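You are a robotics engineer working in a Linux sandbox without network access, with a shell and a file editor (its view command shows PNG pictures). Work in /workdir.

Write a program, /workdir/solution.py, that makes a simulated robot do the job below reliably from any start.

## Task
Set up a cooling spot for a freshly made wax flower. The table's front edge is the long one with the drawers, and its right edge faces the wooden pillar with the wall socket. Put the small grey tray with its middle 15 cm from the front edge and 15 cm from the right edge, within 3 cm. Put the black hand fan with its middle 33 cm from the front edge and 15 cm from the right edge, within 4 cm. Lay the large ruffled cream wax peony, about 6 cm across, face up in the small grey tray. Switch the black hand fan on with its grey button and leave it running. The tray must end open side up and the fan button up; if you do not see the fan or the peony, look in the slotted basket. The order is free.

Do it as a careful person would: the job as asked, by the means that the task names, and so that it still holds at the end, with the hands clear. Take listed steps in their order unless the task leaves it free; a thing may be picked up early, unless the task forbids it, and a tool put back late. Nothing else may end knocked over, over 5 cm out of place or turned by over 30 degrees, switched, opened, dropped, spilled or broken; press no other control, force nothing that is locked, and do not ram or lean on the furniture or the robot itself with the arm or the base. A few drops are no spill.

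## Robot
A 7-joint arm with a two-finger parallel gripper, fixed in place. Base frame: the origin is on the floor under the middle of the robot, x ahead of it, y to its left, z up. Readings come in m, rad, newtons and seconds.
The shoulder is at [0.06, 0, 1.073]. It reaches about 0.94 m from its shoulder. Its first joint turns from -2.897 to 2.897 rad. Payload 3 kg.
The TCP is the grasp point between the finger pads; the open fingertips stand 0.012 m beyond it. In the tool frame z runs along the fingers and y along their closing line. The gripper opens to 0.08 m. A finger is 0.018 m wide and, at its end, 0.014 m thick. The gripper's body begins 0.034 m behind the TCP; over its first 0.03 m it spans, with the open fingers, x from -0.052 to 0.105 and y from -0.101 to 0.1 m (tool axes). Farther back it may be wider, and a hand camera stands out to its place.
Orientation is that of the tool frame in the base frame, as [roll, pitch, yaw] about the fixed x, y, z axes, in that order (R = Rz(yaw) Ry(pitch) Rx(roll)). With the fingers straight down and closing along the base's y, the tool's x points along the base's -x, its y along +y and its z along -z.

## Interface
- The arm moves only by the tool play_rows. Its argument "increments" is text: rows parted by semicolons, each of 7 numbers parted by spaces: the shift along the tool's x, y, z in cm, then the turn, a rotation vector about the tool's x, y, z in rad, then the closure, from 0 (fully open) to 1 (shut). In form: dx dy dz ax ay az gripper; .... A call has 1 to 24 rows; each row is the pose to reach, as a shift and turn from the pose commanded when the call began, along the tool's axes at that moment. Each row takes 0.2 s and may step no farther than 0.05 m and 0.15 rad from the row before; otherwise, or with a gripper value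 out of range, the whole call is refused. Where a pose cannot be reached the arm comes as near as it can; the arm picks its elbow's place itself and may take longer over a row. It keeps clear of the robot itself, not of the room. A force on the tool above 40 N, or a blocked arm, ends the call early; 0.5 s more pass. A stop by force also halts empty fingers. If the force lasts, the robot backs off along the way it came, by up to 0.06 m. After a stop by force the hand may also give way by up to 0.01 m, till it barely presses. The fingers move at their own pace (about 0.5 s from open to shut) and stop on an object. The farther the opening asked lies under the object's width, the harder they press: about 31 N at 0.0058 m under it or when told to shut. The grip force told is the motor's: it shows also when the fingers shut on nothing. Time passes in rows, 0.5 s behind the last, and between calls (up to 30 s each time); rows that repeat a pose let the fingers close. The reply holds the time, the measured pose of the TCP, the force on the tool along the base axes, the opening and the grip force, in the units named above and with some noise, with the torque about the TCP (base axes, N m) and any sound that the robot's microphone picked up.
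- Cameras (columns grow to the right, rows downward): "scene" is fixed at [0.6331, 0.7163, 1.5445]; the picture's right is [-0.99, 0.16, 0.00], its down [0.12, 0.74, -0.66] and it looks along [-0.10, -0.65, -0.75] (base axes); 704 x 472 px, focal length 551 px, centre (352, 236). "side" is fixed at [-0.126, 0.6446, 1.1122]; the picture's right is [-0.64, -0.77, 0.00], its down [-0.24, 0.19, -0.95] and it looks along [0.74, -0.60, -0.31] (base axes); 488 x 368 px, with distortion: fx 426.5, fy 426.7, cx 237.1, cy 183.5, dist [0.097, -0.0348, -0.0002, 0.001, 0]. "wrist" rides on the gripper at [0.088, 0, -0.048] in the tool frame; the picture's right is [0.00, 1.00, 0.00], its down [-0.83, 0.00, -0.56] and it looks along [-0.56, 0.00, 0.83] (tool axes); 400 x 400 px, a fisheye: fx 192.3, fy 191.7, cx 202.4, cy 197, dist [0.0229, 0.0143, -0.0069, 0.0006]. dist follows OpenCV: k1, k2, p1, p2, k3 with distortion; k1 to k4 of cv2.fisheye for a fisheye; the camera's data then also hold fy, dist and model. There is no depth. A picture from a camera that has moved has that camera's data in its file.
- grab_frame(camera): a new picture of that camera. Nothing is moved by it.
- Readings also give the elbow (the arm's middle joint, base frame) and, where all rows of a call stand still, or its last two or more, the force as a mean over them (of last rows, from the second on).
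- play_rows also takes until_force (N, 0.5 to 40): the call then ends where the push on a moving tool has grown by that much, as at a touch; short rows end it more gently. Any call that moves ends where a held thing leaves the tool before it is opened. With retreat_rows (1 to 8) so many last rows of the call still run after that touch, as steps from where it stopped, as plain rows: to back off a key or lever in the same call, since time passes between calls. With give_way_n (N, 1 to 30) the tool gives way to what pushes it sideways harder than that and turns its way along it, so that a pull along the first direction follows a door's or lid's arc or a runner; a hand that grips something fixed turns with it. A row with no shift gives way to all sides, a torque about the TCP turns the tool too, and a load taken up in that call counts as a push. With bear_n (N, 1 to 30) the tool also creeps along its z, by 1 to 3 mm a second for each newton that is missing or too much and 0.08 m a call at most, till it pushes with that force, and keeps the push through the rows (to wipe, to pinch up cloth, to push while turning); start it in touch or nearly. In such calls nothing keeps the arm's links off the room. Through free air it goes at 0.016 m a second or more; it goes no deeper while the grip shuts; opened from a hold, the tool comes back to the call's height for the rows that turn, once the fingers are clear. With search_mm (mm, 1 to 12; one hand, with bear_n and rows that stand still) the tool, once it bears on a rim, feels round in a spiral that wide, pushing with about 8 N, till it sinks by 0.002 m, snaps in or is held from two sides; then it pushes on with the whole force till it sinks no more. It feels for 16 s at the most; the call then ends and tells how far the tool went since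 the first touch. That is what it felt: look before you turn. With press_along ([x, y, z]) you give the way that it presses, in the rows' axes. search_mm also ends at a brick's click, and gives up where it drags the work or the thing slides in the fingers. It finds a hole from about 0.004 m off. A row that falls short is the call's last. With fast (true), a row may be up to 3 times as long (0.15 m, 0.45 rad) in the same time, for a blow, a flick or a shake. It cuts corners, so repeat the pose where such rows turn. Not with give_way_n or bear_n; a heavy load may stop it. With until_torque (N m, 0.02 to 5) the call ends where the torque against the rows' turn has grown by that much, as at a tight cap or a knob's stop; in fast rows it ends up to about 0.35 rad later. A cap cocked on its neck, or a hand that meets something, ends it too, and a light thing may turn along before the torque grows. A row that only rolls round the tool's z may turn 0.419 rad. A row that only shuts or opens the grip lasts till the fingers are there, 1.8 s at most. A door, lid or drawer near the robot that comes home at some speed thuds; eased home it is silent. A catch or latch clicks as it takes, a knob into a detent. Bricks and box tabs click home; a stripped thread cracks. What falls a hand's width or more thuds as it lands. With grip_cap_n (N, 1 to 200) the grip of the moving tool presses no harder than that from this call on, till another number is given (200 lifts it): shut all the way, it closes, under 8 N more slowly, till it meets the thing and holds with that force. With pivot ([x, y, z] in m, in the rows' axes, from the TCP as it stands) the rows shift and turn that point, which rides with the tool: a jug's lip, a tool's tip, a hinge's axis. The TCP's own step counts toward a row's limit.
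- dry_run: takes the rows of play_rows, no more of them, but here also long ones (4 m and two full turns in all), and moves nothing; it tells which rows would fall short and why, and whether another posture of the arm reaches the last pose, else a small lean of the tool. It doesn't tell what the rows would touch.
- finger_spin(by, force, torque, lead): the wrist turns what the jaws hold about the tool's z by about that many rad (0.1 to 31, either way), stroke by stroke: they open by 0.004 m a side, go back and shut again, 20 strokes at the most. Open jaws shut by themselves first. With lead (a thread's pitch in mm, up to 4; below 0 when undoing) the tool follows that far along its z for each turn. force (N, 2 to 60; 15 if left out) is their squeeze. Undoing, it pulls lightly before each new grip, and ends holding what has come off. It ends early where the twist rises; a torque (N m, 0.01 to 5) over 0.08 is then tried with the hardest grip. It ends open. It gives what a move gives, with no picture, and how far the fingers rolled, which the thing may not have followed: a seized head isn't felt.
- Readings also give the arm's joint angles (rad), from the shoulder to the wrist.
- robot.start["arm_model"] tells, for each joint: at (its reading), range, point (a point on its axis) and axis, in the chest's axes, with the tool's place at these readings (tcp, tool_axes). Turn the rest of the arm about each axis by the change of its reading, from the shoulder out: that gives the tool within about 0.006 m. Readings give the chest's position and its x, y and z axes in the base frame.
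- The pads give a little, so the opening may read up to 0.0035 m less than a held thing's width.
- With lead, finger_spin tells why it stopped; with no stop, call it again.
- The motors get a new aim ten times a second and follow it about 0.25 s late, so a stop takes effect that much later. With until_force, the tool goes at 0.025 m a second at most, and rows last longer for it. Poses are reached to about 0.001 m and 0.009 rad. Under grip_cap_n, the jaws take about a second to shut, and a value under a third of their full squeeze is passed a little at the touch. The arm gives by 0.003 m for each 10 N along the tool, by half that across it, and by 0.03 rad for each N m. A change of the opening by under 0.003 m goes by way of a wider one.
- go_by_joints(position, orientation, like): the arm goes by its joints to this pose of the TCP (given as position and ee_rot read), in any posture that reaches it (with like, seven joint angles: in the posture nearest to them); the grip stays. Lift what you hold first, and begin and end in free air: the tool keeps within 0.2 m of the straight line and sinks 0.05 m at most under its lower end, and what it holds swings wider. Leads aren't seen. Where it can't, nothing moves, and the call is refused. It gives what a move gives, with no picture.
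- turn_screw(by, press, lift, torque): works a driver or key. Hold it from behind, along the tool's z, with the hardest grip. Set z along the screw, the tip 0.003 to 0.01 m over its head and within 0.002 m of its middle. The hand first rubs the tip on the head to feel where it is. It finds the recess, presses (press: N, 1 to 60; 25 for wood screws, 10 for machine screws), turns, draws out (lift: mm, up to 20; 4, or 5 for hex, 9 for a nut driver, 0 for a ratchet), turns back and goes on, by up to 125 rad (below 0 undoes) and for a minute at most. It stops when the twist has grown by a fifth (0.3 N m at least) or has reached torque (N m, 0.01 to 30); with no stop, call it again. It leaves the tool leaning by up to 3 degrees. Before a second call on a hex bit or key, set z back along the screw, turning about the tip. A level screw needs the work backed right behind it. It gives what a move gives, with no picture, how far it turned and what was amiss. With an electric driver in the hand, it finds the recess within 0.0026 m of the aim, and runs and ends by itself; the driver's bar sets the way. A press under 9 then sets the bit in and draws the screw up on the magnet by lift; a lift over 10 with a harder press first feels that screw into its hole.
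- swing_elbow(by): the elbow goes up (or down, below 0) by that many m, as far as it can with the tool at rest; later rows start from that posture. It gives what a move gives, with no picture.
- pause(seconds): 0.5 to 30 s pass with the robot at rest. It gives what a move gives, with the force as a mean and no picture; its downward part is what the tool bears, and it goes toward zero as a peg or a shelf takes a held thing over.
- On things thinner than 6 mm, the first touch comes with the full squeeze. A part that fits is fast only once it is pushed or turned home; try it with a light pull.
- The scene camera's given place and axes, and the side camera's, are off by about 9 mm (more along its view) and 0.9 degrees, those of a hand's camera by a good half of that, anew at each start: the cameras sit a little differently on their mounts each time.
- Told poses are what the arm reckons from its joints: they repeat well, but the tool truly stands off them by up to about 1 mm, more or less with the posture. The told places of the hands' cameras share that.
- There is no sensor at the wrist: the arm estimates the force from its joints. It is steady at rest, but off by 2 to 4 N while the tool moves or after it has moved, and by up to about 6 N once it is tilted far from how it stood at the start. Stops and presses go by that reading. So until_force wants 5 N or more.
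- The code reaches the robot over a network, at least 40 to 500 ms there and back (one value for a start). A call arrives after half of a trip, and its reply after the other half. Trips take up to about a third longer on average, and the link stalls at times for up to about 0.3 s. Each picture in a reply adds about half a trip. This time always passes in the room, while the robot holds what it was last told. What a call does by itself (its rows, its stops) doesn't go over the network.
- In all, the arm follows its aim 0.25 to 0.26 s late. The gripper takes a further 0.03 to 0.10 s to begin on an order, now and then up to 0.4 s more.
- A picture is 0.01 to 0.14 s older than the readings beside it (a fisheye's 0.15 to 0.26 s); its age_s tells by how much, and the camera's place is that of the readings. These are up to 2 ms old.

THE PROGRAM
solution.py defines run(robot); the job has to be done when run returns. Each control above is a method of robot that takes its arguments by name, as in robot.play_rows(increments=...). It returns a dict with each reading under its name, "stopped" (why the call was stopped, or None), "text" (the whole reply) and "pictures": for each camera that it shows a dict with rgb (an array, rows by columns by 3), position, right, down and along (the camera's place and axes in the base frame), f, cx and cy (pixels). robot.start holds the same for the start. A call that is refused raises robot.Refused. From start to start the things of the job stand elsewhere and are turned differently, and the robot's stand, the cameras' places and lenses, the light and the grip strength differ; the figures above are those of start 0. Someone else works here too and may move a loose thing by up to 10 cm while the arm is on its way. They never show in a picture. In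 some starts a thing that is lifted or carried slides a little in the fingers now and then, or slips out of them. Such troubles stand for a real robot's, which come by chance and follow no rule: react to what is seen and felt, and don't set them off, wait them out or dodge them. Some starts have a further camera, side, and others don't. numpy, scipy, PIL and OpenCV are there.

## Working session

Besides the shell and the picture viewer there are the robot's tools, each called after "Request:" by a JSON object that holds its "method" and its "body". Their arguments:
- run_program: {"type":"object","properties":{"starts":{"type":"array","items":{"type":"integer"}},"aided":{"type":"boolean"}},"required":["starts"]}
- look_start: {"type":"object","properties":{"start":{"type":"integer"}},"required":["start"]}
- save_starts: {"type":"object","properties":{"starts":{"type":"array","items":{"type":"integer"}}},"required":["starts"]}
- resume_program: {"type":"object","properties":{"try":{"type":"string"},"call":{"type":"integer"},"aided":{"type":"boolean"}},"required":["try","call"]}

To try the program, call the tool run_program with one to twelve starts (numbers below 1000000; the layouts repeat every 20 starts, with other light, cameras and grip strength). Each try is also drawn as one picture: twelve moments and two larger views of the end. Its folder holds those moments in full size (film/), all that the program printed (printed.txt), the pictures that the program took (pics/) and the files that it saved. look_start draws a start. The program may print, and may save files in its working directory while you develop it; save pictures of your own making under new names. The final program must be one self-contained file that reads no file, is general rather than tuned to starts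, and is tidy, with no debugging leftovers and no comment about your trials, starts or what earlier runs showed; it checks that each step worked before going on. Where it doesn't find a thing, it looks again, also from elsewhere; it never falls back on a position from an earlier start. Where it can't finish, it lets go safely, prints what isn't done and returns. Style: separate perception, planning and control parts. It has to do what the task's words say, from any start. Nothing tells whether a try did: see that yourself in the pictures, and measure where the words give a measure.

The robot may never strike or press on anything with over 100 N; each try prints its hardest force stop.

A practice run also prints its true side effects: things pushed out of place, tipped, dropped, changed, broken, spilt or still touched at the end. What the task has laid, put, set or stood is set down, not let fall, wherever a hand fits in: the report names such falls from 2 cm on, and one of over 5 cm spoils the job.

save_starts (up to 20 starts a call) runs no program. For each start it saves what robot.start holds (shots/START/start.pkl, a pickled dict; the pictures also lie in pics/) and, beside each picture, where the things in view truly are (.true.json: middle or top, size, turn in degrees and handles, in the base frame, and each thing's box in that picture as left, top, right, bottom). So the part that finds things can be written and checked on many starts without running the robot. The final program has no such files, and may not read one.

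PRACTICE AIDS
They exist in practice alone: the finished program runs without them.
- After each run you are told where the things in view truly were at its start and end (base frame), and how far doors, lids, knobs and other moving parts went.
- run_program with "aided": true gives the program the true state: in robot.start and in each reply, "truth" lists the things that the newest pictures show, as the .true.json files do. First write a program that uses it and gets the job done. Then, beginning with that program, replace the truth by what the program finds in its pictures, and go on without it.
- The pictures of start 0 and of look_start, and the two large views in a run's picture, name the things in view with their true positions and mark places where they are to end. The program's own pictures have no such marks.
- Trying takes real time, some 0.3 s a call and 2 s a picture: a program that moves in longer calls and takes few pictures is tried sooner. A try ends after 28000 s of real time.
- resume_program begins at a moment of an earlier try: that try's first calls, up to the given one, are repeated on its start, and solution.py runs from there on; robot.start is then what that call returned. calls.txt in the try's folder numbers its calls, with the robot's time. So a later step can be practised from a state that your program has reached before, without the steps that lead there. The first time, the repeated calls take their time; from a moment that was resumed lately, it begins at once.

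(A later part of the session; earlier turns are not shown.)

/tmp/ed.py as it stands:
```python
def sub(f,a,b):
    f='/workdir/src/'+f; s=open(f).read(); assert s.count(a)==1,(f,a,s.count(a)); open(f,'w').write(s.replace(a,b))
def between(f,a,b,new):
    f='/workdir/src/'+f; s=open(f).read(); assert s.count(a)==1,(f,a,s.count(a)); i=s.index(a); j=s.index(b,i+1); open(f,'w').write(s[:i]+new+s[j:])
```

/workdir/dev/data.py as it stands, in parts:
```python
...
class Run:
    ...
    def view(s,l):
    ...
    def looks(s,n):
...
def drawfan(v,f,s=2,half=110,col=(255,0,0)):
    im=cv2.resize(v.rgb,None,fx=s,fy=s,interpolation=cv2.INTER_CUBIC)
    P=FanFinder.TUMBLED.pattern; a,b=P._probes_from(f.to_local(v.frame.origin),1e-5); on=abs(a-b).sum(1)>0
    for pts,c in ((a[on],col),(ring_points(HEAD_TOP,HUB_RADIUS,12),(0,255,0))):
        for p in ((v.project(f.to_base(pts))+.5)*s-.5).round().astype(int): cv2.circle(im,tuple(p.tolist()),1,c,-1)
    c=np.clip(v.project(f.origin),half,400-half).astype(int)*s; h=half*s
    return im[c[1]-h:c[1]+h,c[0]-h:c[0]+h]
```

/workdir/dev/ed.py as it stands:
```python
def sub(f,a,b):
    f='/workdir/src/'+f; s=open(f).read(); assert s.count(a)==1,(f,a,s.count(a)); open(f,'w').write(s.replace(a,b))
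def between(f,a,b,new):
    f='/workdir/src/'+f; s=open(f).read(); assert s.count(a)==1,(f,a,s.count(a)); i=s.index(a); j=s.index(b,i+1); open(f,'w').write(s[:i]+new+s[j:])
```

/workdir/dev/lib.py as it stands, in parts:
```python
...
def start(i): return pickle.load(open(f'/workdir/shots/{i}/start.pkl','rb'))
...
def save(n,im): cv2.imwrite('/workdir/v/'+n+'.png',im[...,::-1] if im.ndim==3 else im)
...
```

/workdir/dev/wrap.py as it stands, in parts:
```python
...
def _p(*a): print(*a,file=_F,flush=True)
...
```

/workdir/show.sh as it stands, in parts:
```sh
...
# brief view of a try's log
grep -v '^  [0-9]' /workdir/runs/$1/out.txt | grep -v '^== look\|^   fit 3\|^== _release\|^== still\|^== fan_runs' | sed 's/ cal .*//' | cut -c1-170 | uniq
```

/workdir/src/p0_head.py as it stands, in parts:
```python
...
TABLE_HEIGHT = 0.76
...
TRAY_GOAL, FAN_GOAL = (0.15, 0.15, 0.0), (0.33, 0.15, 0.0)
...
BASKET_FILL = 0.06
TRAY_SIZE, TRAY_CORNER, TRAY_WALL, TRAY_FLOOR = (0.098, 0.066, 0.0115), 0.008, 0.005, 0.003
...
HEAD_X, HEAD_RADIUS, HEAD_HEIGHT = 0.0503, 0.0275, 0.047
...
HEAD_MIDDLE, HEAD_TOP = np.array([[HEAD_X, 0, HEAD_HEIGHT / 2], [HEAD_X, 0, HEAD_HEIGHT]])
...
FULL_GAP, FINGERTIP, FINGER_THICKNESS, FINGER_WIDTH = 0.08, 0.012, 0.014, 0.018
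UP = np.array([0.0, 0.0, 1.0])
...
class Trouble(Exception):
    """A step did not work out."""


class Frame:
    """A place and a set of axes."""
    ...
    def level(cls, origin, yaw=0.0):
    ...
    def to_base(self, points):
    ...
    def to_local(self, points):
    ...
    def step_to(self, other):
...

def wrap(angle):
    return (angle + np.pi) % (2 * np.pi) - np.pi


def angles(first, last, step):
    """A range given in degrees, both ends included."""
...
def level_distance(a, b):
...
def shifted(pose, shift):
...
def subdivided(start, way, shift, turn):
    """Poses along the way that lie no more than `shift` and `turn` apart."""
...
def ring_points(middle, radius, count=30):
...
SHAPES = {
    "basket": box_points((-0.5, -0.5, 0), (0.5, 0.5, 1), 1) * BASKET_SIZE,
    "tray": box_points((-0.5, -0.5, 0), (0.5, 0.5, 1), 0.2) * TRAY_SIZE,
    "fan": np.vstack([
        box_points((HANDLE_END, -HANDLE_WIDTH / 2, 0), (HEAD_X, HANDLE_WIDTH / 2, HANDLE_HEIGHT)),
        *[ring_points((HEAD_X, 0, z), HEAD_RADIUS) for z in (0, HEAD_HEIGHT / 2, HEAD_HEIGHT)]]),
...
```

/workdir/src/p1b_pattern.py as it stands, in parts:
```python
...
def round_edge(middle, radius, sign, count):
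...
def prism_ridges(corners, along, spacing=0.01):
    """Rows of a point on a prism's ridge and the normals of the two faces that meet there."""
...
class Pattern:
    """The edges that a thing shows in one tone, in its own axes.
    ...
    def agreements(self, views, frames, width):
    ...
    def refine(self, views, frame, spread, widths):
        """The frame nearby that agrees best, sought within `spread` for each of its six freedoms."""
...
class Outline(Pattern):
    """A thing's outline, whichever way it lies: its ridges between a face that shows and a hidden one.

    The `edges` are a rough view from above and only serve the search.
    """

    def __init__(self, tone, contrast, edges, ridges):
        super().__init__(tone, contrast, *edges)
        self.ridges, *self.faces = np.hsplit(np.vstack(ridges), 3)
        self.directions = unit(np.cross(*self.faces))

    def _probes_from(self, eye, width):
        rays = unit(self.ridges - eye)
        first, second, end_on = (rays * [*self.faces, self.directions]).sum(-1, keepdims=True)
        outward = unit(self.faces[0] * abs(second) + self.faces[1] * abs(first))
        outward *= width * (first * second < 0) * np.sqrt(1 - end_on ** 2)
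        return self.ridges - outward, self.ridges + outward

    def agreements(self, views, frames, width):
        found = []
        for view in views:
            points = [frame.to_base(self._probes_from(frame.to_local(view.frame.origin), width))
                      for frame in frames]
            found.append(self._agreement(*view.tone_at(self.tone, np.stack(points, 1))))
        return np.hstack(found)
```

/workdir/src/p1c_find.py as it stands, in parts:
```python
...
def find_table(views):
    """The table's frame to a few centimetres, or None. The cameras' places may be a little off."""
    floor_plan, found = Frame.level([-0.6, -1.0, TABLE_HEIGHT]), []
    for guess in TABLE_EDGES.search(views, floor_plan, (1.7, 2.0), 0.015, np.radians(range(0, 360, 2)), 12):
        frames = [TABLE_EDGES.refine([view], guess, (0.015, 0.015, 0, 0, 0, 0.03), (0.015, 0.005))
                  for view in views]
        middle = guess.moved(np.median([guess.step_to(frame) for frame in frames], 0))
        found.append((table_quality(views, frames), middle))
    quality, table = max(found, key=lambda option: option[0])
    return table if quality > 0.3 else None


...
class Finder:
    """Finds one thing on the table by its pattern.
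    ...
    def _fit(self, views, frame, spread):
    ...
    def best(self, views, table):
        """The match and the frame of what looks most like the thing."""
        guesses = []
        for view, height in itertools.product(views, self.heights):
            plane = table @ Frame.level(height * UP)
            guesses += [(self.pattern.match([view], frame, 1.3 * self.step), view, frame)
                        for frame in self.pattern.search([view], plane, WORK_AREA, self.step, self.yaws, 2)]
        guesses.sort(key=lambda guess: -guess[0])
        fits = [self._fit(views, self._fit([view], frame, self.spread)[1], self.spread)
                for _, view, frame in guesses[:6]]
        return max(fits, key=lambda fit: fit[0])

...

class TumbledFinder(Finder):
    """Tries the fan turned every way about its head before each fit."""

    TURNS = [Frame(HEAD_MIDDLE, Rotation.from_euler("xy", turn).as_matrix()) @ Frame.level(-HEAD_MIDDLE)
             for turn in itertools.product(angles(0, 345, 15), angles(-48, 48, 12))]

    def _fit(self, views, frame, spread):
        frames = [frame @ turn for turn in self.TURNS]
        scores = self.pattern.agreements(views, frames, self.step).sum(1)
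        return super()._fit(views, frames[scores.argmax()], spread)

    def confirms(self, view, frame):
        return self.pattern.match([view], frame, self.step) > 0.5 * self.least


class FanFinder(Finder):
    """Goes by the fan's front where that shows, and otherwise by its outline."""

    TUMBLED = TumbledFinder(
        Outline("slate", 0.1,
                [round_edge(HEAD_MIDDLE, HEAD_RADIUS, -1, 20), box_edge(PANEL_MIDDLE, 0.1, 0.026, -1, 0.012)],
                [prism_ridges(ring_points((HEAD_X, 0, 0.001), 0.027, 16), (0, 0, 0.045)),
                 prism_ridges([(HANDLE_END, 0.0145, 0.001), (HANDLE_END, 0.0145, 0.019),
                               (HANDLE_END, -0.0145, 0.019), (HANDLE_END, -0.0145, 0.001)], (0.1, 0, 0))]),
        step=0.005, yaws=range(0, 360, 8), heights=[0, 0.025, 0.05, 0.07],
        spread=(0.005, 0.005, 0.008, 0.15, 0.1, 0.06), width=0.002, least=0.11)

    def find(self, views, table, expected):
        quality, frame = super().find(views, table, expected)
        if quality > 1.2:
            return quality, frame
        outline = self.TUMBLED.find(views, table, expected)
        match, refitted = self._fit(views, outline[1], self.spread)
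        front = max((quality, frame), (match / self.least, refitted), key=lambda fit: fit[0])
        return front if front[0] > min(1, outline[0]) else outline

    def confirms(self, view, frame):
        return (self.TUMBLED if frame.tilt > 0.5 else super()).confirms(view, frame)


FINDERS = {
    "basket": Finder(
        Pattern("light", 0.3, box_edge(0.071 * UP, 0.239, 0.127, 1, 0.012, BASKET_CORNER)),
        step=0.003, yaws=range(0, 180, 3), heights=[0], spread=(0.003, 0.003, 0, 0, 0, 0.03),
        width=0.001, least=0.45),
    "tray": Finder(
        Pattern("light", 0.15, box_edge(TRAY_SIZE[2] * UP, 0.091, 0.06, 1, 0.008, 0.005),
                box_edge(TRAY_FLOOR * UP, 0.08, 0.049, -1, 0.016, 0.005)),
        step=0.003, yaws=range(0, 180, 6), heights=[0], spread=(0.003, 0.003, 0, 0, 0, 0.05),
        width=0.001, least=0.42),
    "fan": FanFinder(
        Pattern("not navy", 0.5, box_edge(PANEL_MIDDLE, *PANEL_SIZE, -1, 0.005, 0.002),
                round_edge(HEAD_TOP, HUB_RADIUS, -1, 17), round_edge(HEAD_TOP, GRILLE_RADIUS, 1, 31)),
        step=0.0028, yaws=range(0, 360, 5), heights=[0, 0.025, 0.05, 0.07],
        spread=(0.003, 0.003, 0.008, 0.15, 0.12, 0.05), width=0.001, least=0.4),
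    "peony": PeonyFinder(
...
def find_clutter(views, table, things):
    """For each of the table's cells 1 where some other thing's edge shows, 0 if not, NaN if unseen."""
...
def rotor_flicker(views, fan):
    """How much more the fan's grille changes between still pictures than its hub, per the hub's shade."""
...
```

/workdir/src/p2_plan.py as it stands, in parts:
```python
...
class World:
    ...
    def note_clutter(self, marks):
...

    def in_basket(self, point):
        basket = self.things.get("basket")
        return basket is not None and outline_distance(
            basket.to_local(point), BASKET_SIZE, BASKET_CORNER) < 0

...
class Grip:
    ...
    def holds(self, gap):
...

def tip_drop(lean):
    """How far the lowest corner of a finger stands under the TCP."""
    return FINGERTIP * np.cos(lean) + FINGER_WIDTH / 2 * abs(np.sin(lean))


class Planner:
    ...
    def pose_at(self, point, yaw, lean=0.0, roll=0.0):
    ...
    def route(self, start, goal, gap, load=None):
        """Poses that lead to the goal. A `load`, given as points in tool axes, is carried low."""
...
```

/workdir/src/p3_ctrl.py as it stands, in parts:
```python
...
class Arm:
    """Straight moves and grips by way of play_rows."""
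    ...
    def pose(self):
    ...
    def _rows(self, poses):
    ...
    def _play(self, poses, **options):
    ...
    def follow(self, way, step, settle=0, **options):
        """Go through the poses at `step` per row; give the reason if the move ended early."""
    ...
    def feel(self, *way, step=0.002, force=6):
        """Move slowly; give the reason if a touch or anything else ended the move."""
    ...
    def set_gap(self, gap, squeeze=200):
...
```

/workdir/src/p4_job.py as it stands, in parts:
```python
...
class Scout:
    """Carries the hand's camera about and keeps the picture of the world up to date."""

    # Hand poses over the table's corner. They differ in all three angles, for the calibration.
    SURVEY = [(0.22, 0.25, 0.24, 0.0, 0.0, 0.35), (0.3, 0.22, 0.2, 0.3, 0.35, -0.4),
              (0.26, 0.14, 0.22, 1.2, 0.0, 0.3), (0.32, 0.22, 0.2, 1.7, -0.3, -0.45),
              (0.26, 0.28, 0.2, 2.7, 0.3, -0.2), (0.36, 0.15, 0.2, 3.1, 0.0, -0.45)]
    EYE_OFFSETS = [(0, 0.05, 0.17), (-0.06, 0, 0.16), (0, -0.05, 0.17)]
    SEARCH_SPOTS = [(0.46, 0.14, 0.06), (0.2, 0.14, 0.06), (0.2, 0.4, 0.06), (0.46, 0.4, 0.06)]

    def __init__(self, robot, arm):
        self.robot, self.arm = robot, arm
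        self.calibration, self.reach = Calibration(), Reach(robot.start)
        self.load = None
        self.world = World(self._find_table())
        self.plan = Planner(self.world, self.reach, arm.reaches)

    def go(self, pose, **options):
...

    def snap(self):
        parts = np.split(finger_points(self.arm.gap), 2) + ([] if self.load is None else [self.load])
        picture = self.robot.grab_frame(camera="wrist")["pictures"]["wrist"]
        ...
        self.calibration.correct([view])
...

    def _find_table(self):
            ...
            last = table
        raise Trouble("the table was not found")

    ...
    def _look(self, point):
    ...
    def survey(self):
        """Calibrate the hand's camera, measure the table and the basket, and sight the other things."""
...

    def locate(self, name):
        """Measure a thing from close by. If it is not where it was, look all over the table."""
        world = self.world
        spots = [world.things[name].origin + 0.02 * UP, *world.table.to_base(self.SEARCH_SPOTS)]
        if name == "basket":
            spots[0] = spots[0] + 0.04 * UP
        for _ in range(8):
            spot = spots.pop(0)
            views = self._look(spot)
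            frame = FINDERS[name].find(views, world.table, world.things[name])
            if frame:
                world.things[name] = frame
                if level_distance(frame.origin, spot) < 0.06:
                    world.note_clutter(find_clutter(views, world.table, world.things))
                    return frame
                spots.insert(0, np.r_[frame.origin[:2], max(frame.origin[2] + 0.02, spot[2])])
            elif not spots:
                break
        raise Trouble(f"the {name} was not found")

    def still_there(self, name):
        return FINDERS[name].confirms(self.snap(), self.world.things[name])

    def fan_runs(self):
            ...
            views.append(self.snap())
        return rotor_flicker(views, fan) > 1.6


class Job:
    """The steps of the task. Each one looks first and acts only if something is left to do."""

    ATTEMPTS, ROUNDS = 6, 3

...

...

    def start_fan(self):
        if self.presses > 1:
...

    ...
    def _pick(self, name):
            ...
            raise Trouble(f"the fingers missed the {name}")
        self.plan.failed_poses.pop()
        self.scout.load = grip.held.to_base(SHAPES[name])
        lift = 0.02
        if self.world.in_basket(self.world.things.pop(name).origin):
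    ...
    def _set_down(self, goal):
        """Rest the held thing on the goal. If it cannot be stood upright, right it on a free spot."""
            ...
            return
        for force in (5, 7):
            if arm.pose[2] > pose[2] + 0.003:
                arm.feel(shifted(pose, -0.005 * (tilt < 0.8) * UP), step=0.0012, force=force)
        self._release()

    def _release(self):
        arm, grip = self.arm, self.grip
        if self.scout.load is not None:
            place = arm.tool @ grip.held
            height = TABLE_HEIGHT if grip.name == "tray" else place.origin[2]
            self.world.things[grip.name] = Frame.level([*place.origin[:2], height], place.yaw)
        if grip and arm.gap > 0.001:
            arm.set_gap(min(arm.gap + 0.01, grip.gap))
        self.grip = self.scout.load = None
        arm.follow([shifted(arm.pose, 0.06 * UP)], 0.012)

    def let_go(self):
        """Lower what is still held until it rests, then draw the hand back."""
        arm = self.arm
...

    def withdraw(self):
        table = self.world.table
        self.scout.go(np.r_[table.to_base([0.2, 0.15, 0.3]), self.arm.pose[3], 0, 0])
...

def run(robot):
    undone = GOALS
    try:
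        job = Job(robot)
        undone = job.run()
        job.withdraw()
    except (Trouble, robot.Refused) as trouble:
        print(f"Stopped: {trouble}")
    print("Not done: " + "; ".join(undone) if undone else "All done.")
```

View /workdir/v/a.png

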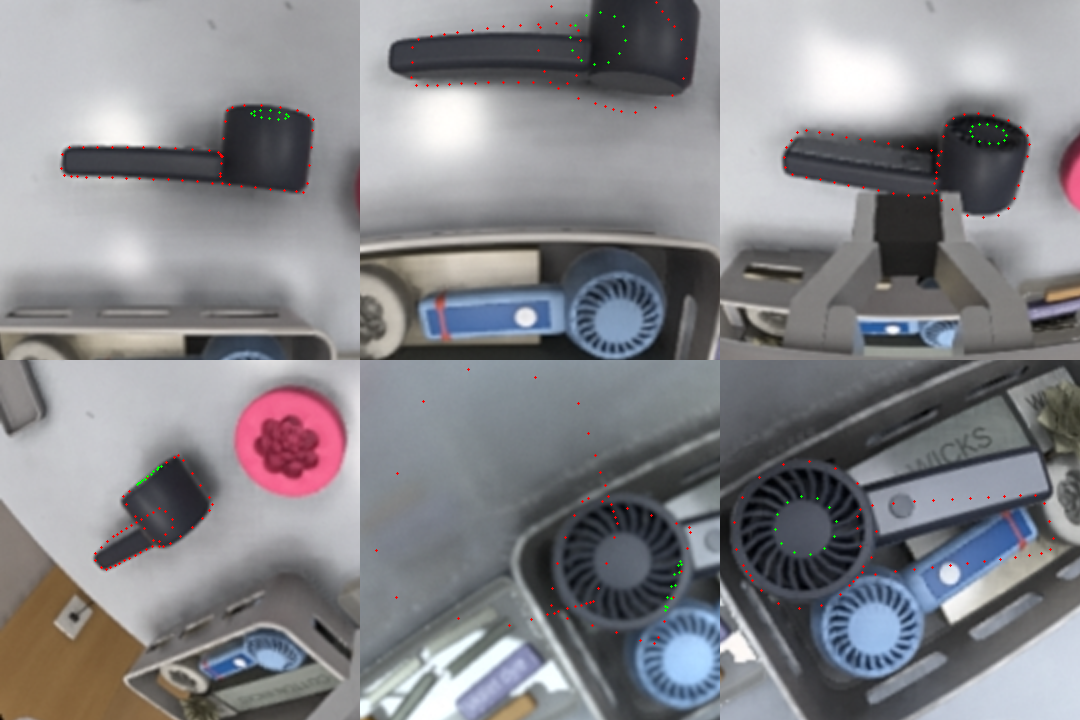

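```bash
cd /workdir/dev; python3 - <<'E'
from ed import *
between('p1b_pattern.py','''    """A thing's outline, whichever''','        self.ridges,','''    """A thing's outline, whichever way it lies: its ridges between a face that shows and a hidden one."""

    def __init__(self, tone, contrast, *ridges):
        self.tone, self.contrast = tone, contrast
''')
between('p1c_find.py','class TumbledFinder','FINDERS =','''class FanFinder(Finder):
    """Goes by the fan's front where that shows, and otherwise by its outline."""

    HEAD = Finder(
        Pattern("slate", 0.1, round_edge(0, 0.029, -1, 24)), step=0.005, yaws=[0],
        heights=[0.025, 0.05, 0.075, 0.1], spread=(0.003, 0.003, 0.008, 0, 0, 0), width=0.007, least=0)
    OUTLINE = Outline(
        "slate", 0.1, prism_ridges(ring_points((HEAD_X, 0, 0.001), 0.0267, 16), (0, 0, 0.044)),
        prism_ridges([(-0.0765, 0.0135, 0.0015), (-0.0765, 0.0135, 0.0185),
                      (-0.0765, -0.0135, 0.0185), (-0.0765, -0.0135, 0.0015)], (0.1, 0, 0)))
    LEAST_OUTLINE = 0.115

    def _by_outline(self, views, table):
        """Find the head, then try the fan turned every way about it."""
        head, fits = self.HEAD.best(views, table)[1].origin, []
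        for roll in angles(0, 330, 30):
            turns = list(itertools.product([roll], angles(-60, 60, 12), angles(0, 354, 6)))
            frames = [Frame(head - axes @ HEAD_MIDDLE, axes)
                      for axes in Rotation.from_euler("xyz", turns).as_matrix()]
            guess = frames[np.nansum(self.OUTLINE.agreements(views, frames, 0.005), 1).argmax()]
            frame = self.OUTLINE.refine(views, guess, (0.005, 0.005, 0.005, 0.15, 0.1, 0.1), (0.006, 0.002))
            fits.append((self.OUTLINE.match(views, frame, 0.003) / self.LEAST_OUTLINE, frame))
        return max(fits, key=score)

    def find(self, views, table, expected):
        front = super().find(views, table, expected)
        if score(front) > 1.2:
            return front
        outline = self._by_outline(views, table)
        match, frame = self._fit(views, outline[1], self.spread)
        front = max(front, (match / self.least, frame), key=score)
        return front if score(front) > min(1, score(outline)) else outline

    def confirms(self, view, frame):
        if frame.tilt > 0.5:
            return self.OUTLINE.match([view], frame, 0.005) > 0.4 * self.LEAST_OUTLINE
        return super().confirms(view, frame)


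''')
import re
f='/workdir/src/p1c_find.py'; s=open(f).read()
s=s.replace('key=lambda fit: fit[0]','key=score').replace('key=lambda option: option[0]','key=score').replace('guesses.sort(key=lambda guess: -guess[0])','guesses.sort(key=score, reverse=True)')
open(f,'w').write(s)
sub('p2_plan.py','key=lambda option: option[0]','key=score')
sub('p0_head.py','def wrap(angle):','''def score(option):
    """The figure by which an option is ranked: its first entry."""
    return option[0]


def wrap(angle):''')
s=open('data.py').read().replace('FanFinder.TUMBLED.pattern','FanFinder.OUTLINE'); open('data.py','w').write(s)
E
cat > t1.py <<'E'
from data import *
np.set_printoptions(precision=0)
r=Run('011_start26'); T=FINDERS['fan']
L=[l for l in r.log if l['T']['fan']['tilt']==90]
vs=[r.view(l) for l in L[:15]]
ims=[]
for k in (0,3,6,12):
    t=time.time(); q,f=T._by_outline(vs[k:k+3],r.table)
    print('%.3f'%q,f.to_base([0,0,0.0235])*1000,np.degrees([f.yaw,f.tilt]),time.time()-t,(T.HEAD.best(vs[k:k+3],r.table)[1].origin-f.to_base(HEAD_MIDDLE))*1000)
    ims.append(drawfan(vs[k],f,half=90))
for d in ('011_start22','011_start23','011_start30','011_start31'):
  rr=Run(d)
  for f,v in (rr.looks('fan')[0],rr.looks('fan')[-1]):
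    q,g=T._by_outline(v,rr.table); print('%.3f'%q,'%.3f'%(T.OUTLINE.match(v,f,0.003)/T.LEAST_OUTLINE),f.step_to(g)*1000,(T.HEAD.best(v,rr.table)[1].origin-f.to_base(HEAD_MIDDLE))*1000); ims.append(drawfan(v[0],g,half=90))
save('a',np.vstack([np.hstack(ims[:3]),np.hstack(ims[3:6])]))
E
python3 t1.py
```

```text
1.631 [610. 297. 781.] [85. 93.] 7.5642383098602295 [-1. -5. 16.]
1.283 [611. 297. 778.] [ 85. 100.] 8.035444021224976 [ 7. -4.  8.]
1.375 [610. 297. 781.] [85. 89.] 7.8847267627716064 [-13. -11.  28.]
1.447 [610. 295. 779.] [85. 92.] 7.35000205039978 [ 1. 14. 21.]
1.013 1.006 [   0.   31.   26. 1837. -255.  305.] [ 2.  0. 23.]
1.580 1.542 [ 0. -0.  1. -2. -4.  2.] [ 1.  2. 22.]
0.935 1.086 [   5.   17.    1.  287.  -47. -170.] [ 1.  0. 23.]
1.614 1.507 [  1.  -2.   1. -83. -16. -13.] [-1. -0. 15.]
0.952 1.009 [   1.   31.   25. 1819. -252.  296.] [-0.  1. 14.]
1.533 1.465 [  1.  -1.   1. -54.  -1.  -9.] [-0. -2. 14.]
0.975 1.080 [   5.   29.   20. 1655. -225.  210.] [ 3.  1. 22.]
1.604 1.560 [  1.  -2.   1. -60. -10. -10.] [ 1.  1. 22.]
```

```bash
cd /workdir/dev; python3 - <<'E'
from ed import *
sub('p1c_find.py','round_edge(0, 0.029, -1, 24)','round_edge(0, 0.032, -1, 24)')
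sub('p1c_find.py','''[(-0.0765, 0.0135, 0.0015), (-0.0765, 0.0135, 0.0185),
                      (-0.0765, -0.0135, 0.0185), (-0.0765, -0.0135, 0.0015)]''','''[(-0.077, 0.0145, 0.0015), (-0.077, 0.0145, 0.019),
                      (-0.077, -0.0145, 0.019), (-0.077, -0.0145, 0.0015)]''')
sub('p1c_find.py','''self.LEAST_OUTLINE, frame))
        return max(fits, key=score)''','''self.LEAST_OUTLINE, frame))
        return fits''')
sub('p1c_find.py','def _by_outline','def _outline_fits')
between('p1c_find.py','        outline = self._by_outline','        return front if score','''        outlines = self._outline_fits(views, table)
        refits = [self._fit(views, frame, self.spread) for _, frame in outlines if frame.tilt < 1]
        front = max([front] + [(match / self.least, frame) for match, frame in refits], key=score)
        outline = max(outlines, key=score)
''')
E
sed -i 's/T._by_outline(\([^)]*\))/max(T._outline_fits(\1),key=score)/' t1.py; python3 t1.py
```

```text
1.612 [611. 297. 780.] [85. 93.] 8.204627275466919 [-1. -2.  8.]
1.270 [610. 298. 777.] [85. 96.] 12.799846410751343 [ 3.  2. -5.]
1.373 [610. 297. 780.] [85. 90.] 9.853106260299683 [-8. -8. 21.]
1.442 [611. 295. 779.] [85. 92.] 8.670481443405151 [ 0.  4. 10.]
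1.210 1.186 [  1.  -0.   0. -38. -39.  13.] [-3.  1. 13.]
1.598 1.593 [  1.  -0.  -0.   9. -15.   6.] [2. 2. 7.]
1.337 1.232 [  2.   4.   1. 201.  -5.  40.] [ 2.  2. 15.]
1.652 1.594 [  1.  -2.   0. -76. -32. -10.] [ 0.  1. 11.]
1.244 1.181 [  1.   1.   1.  16. -46.  29.] [-4.  0. 14.]
1.547 1.519 [  1.  -1.  -1. -53. -14.  -7.] [3. 2. 7.]
1.188 1.242 [   -3.    -0.    35. -3019.   -52.  -359.] [-1.  2. 12.]
1.615 1.624 [  1.  -1.  -0. -10. -21.  -2.] [3. 1. 8.]
```

```bash
cd /workdir/dev; python3 - <<'E'
from ed import *
sub('p0_head.py','''    """A step did not work out."""
''','''    """A step did not work out, but may be tried again."""


class Lost(Exception):
    """A thing was not found, so the hand cannot safely go on working."""
''')
f='p4_job.py'
sub(f,'raise Trouble("the table was not found")','raise Lost("the table was not found")')
between(f,'    def locate(self, name):','    def still_there','''    def locate(self, name):
        """Measure a thing from close by. If it is not where it was, look all over the table."""
        world, visited = self.world, []
        frame = world.things[name]
        spots = [sight_point(name, frame), *world.table.to_base(self.SEARCH_SPOTS)]
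        while spots and len(visited) < self.MOST_LOOKS:
            visited.append(spots.pop(0))
            views = self._look(visited[-1])
            quality, frame = FINDERS[name].find(views, world.table, frame)
            apart = np.linalg.norm(visited - sight_point(name, frame), axis=1)
            if not world.has_room_for(name, frame):
                continue
            if quality > 1 and apart[-1] < 0.05:
                world.things[name] = frame
                world.note_clutter(find_clutter(views, world.table, world.things))
                return frame
            if quality > 1 or (quality > 0.75 and apart.min() > 0.04):
                spots.insert(0, sight_point(name, frame))
        raise Lost(f"the {name} was not found")

''')
sub(f,'''(0.46, 0.4, 0.06)]
''','''(0.46, 0.4, 0.06),
                    (0.36, 0.2, 0.04)]
    MOST_LOOKS = 12
''')
sub(f,'''        return rotor_flicker(views, fan) > 1.6
''','''        clicked_on = self.arm.clicks % 2
        return rotor_flicker(views, fan) > (0.009 if clicked_on else 0.018)
''')
between(f,'    ATTEMPTS, ROUNDS','    def start_fan','''    ATTEMPTS, ROUNDS = 6, 4

    def __init__(self, robot):
        self.robot, self.arm = robot, Arm(robot)
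        self.scout = Scout(robot, self.arm)
        self.world, self.plan = self.scout.world, self.scout.plan
        self.grip, self.doubted = None, None
        self.not_set_down = set()
        self.presses = 0

    def run(self, done):
        """Go round the steps until a whole round finds nothing to do. Note in `done` what is."""
        self.scout.survey()
        for _ in range(self.ROUNDS):
            attempts = []
            for goal, step in zip(done, (self.place_tray, self.place_fan, self.place_peony, self.start_fan)):
                done[goal] = False
                attempts.append(self._achieve(step))
                done[goal] = attempts[-1] < self.ATTEMPTS
            self.scout.stand_back()
            if not any(attempts) and all(map(self.scout.still_there, ("tray", "fan", "peony"))):
                return

    def _achieve(self, step):
        """Repeat a step until it finds its goal met; give the number of attempts that this took."""
        for attempt in range(self.ATTEMPTS):
            try:
                if step():
                    return attempt
            except (Trouble, self.robot.Refused) as trouble:
                print(f"{step.__name__}: {trouble}")
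                self.let_go()
                self.scout.stand_back()
        return self.ATTEMPTS

    def place_tray(self):
        goal, tray = self.world.table.to_base(TRAY_GOAL), self.scout.locate("tray")
        return self._settle("tray", goal, level_distance(tray.origin, goal) < 0.015)

    def place_fan(self):
        goal, fan = self.world.table.to_base(FAN_GOAL), self.scout.locate("fan")
        return self._settle("fan", goal, level_distance(fan.origin, goal) < 0.02 and fan.tilt < 0.08)

    def place_peony(self):
        peony, tray = self.scout.locate("peony"), self.world.things["tray"]
        x, y, z = tray.to_local(peony.origin)
        lies_right = abs(x) < 0.024 and abs(y) < 0.009 and z < TRAY_FLOOR + 0.004 and peony.tilt < 0.1
        return self._settle("peony", tray.to_base(TRAY_FLOOR * UP), lies_right)

    def _settle(self, name, goal, lies_right):
        """Whether the thing was set down and lies right. If not, it is taken to its goal."""
        if lies_right and name not in self.not_set_down:
            return True
        self._pick(name)
        self._set_down(goal)
        return False

''')
sub(f,'''        self.plan.failed_poses.pop()
''','''        self.plan.failed_poses.pop()
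        self.not_set_down.add(name)
''')
between(f,'        for force in (5, 7):','    def let_go','''        for force in (5, 7):
            if arm.pose[2] > pose[2] + 0.003 and grip.holds(arm.gap):
                arm.feel(shifted(pose, -0.005 * (tilt < 0.8) * UP), step=0.0012, force=force)
        if tilt <= 0.3 and grip.holds(arm.gap):
            self.not_set_down.discard(grip.name)
        self._release()

    def _release(self):
        arm, grip = self.arm, self.grip
        if self.scout.load is not None:
            self.world.note_released(grip.name, arm.tool @ grip.held)
        if grip and arm.gap > 0.001:
            arm.set_gap(min(arm.gap + 0.01, grip.gap))
        self.grip = self.scout.load = None
        arm.follow([shifted(arm.pose, 0.06 * UP)], 0.012)
        arm.set_gap(FULL_GAP)

''')
s=open('/workdir/src/'+f).read(); s=s[:s.index('\n    def withdraw')]+'''

def run(robot):
    goals = ("the tray in its place", "the fan in its place", "the peony in the tray", "the fan running")
    done = dict.fromkeys(goals, False)
    try:
        Job(robot).run(done)
    except (Lost, Trouble, robot.Refused) as reason:
        print(f"Stopped: {reason}")
    undone = [goal for goal in goals if not done[goal]]
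    print("Not done: " + "; ".join(undone) if undone else "All done.")
'''
open('/workdir/src/'+f,'w').write(s)
sub(f,'''    def snap(self):''','''    def stand_back(self):
        """Take the hand to an easy pose from which it sees the whole cooling spot."""
        table = self.world.table
        self.go(self.plan.pose_at(table.to_base([0.24, 0.08, 0.2]), table.yaw + np.pi / 2, -0.25), settle=3)

    def snap(self):''')
f='p2_plan.py'
sub(f,'''    def in_basket(self, point):''','''    def note_released(self, name, frame):
        """Take a thing to have come to rest under where the hand last had it."""
        height = TABLE_HEIGHT + (BASKET_FILL - 0.01) * self.in_basket(frame.origin)
        self.things[name] = Frame.level([*frame.origin[:2], height], frame.yaw)

    def has_room_for(self, name, frame):
        """Whether a thing can really be there: neither under the table top, nor high over it."""
        return -0.015 < frame.to_base(SHAPES[name])[:, 2].min() - TABLE_HEIGHT < 0.1

    def in_basket(self, point):''')
sub(f,'''def tip_drop(lean):''','''def sight_point(name, frame):
    """The point at which the camera aims to measure a thing: the middle of its top."""
    shape = frame.to_base(SHAPES[name])
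    return np.r_[shape.mean(0)[:2], np.clip(shape[:, 2].max() - 0.015, TABLE_HEIGHT + 0.02, TABLE_HEIGHT + 0.07)]


def tip_drop(lean):''')
E
cat > drop.py <<'E'

# dev: open the jaws on the way, to practise recovery
DROP={'fan':[(0.02,0.13)]*3,'peony':[(0.0,0.25)]*2}
_go=Scout.go; _rng=[]
def _dropgo(s,pose,**o):
    name=None if s.load is None else [n for n in SHAPES if len(SHAPES[n])==len(s.load)][0]
    if not DROP.get(name) or s.arm.pose[2]<0.84: return _go(s,pose,**o)
    if not _rng: _rng.append(np.random.default_rng(int(s.robot.start['pictures']['scene']['rgb'].sum())))
    d=_rng[0].uniform(*DROP[name].pop()); arm=s.arm; p0=arm.pose
    poses=subdivided(p0,s.plan.route(p0,pose,arm.gap,s.load),o.get('step',0.025),0.12)
    k=next((i for i,p in enumerate(poses) if level_distance(p,p0)>d),len(poses)-1); poses=poses[:k+3]
    while len(poses)>22: arm._play(poses[:10]); poses=poses[10:]
    rows=arm._rows(poses[:-3]); arm.asked_gap=arm.gap+0.005; rows=(rows+';' if rows else '')+arm._rows(poses[-3:]); arm.asked_gap=0
    arm.reading=s.robot.play_rows(increments=rows); arm.aim=arm.tool; arm.yaw=poses[-1][3]
    _p('DROPPED',name,round(d,3),s.world.table.to_local(poses[-3:][0][:3])); raise Trouble('dev drop')
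Scout.go=_dropgo
E
cd ..; sed -i "s/grep -v '^== look/grep -v 'DRY\\\\|^== look/" show.sh; cat show.sh; ./build.sh dev/wrap.py dev/drop.py
```

```text
#!/bin/sh
# brief view of a try's log
grep -v '^  [0-9]' /workdir/runs/$1/out.txt | grep -v 'DRY\|^== look\|^   fit 3\|^== _release\|^== still\|^== fan_runs' | sed 's/ cal .*//' | cut -c1-170 | uniq
```

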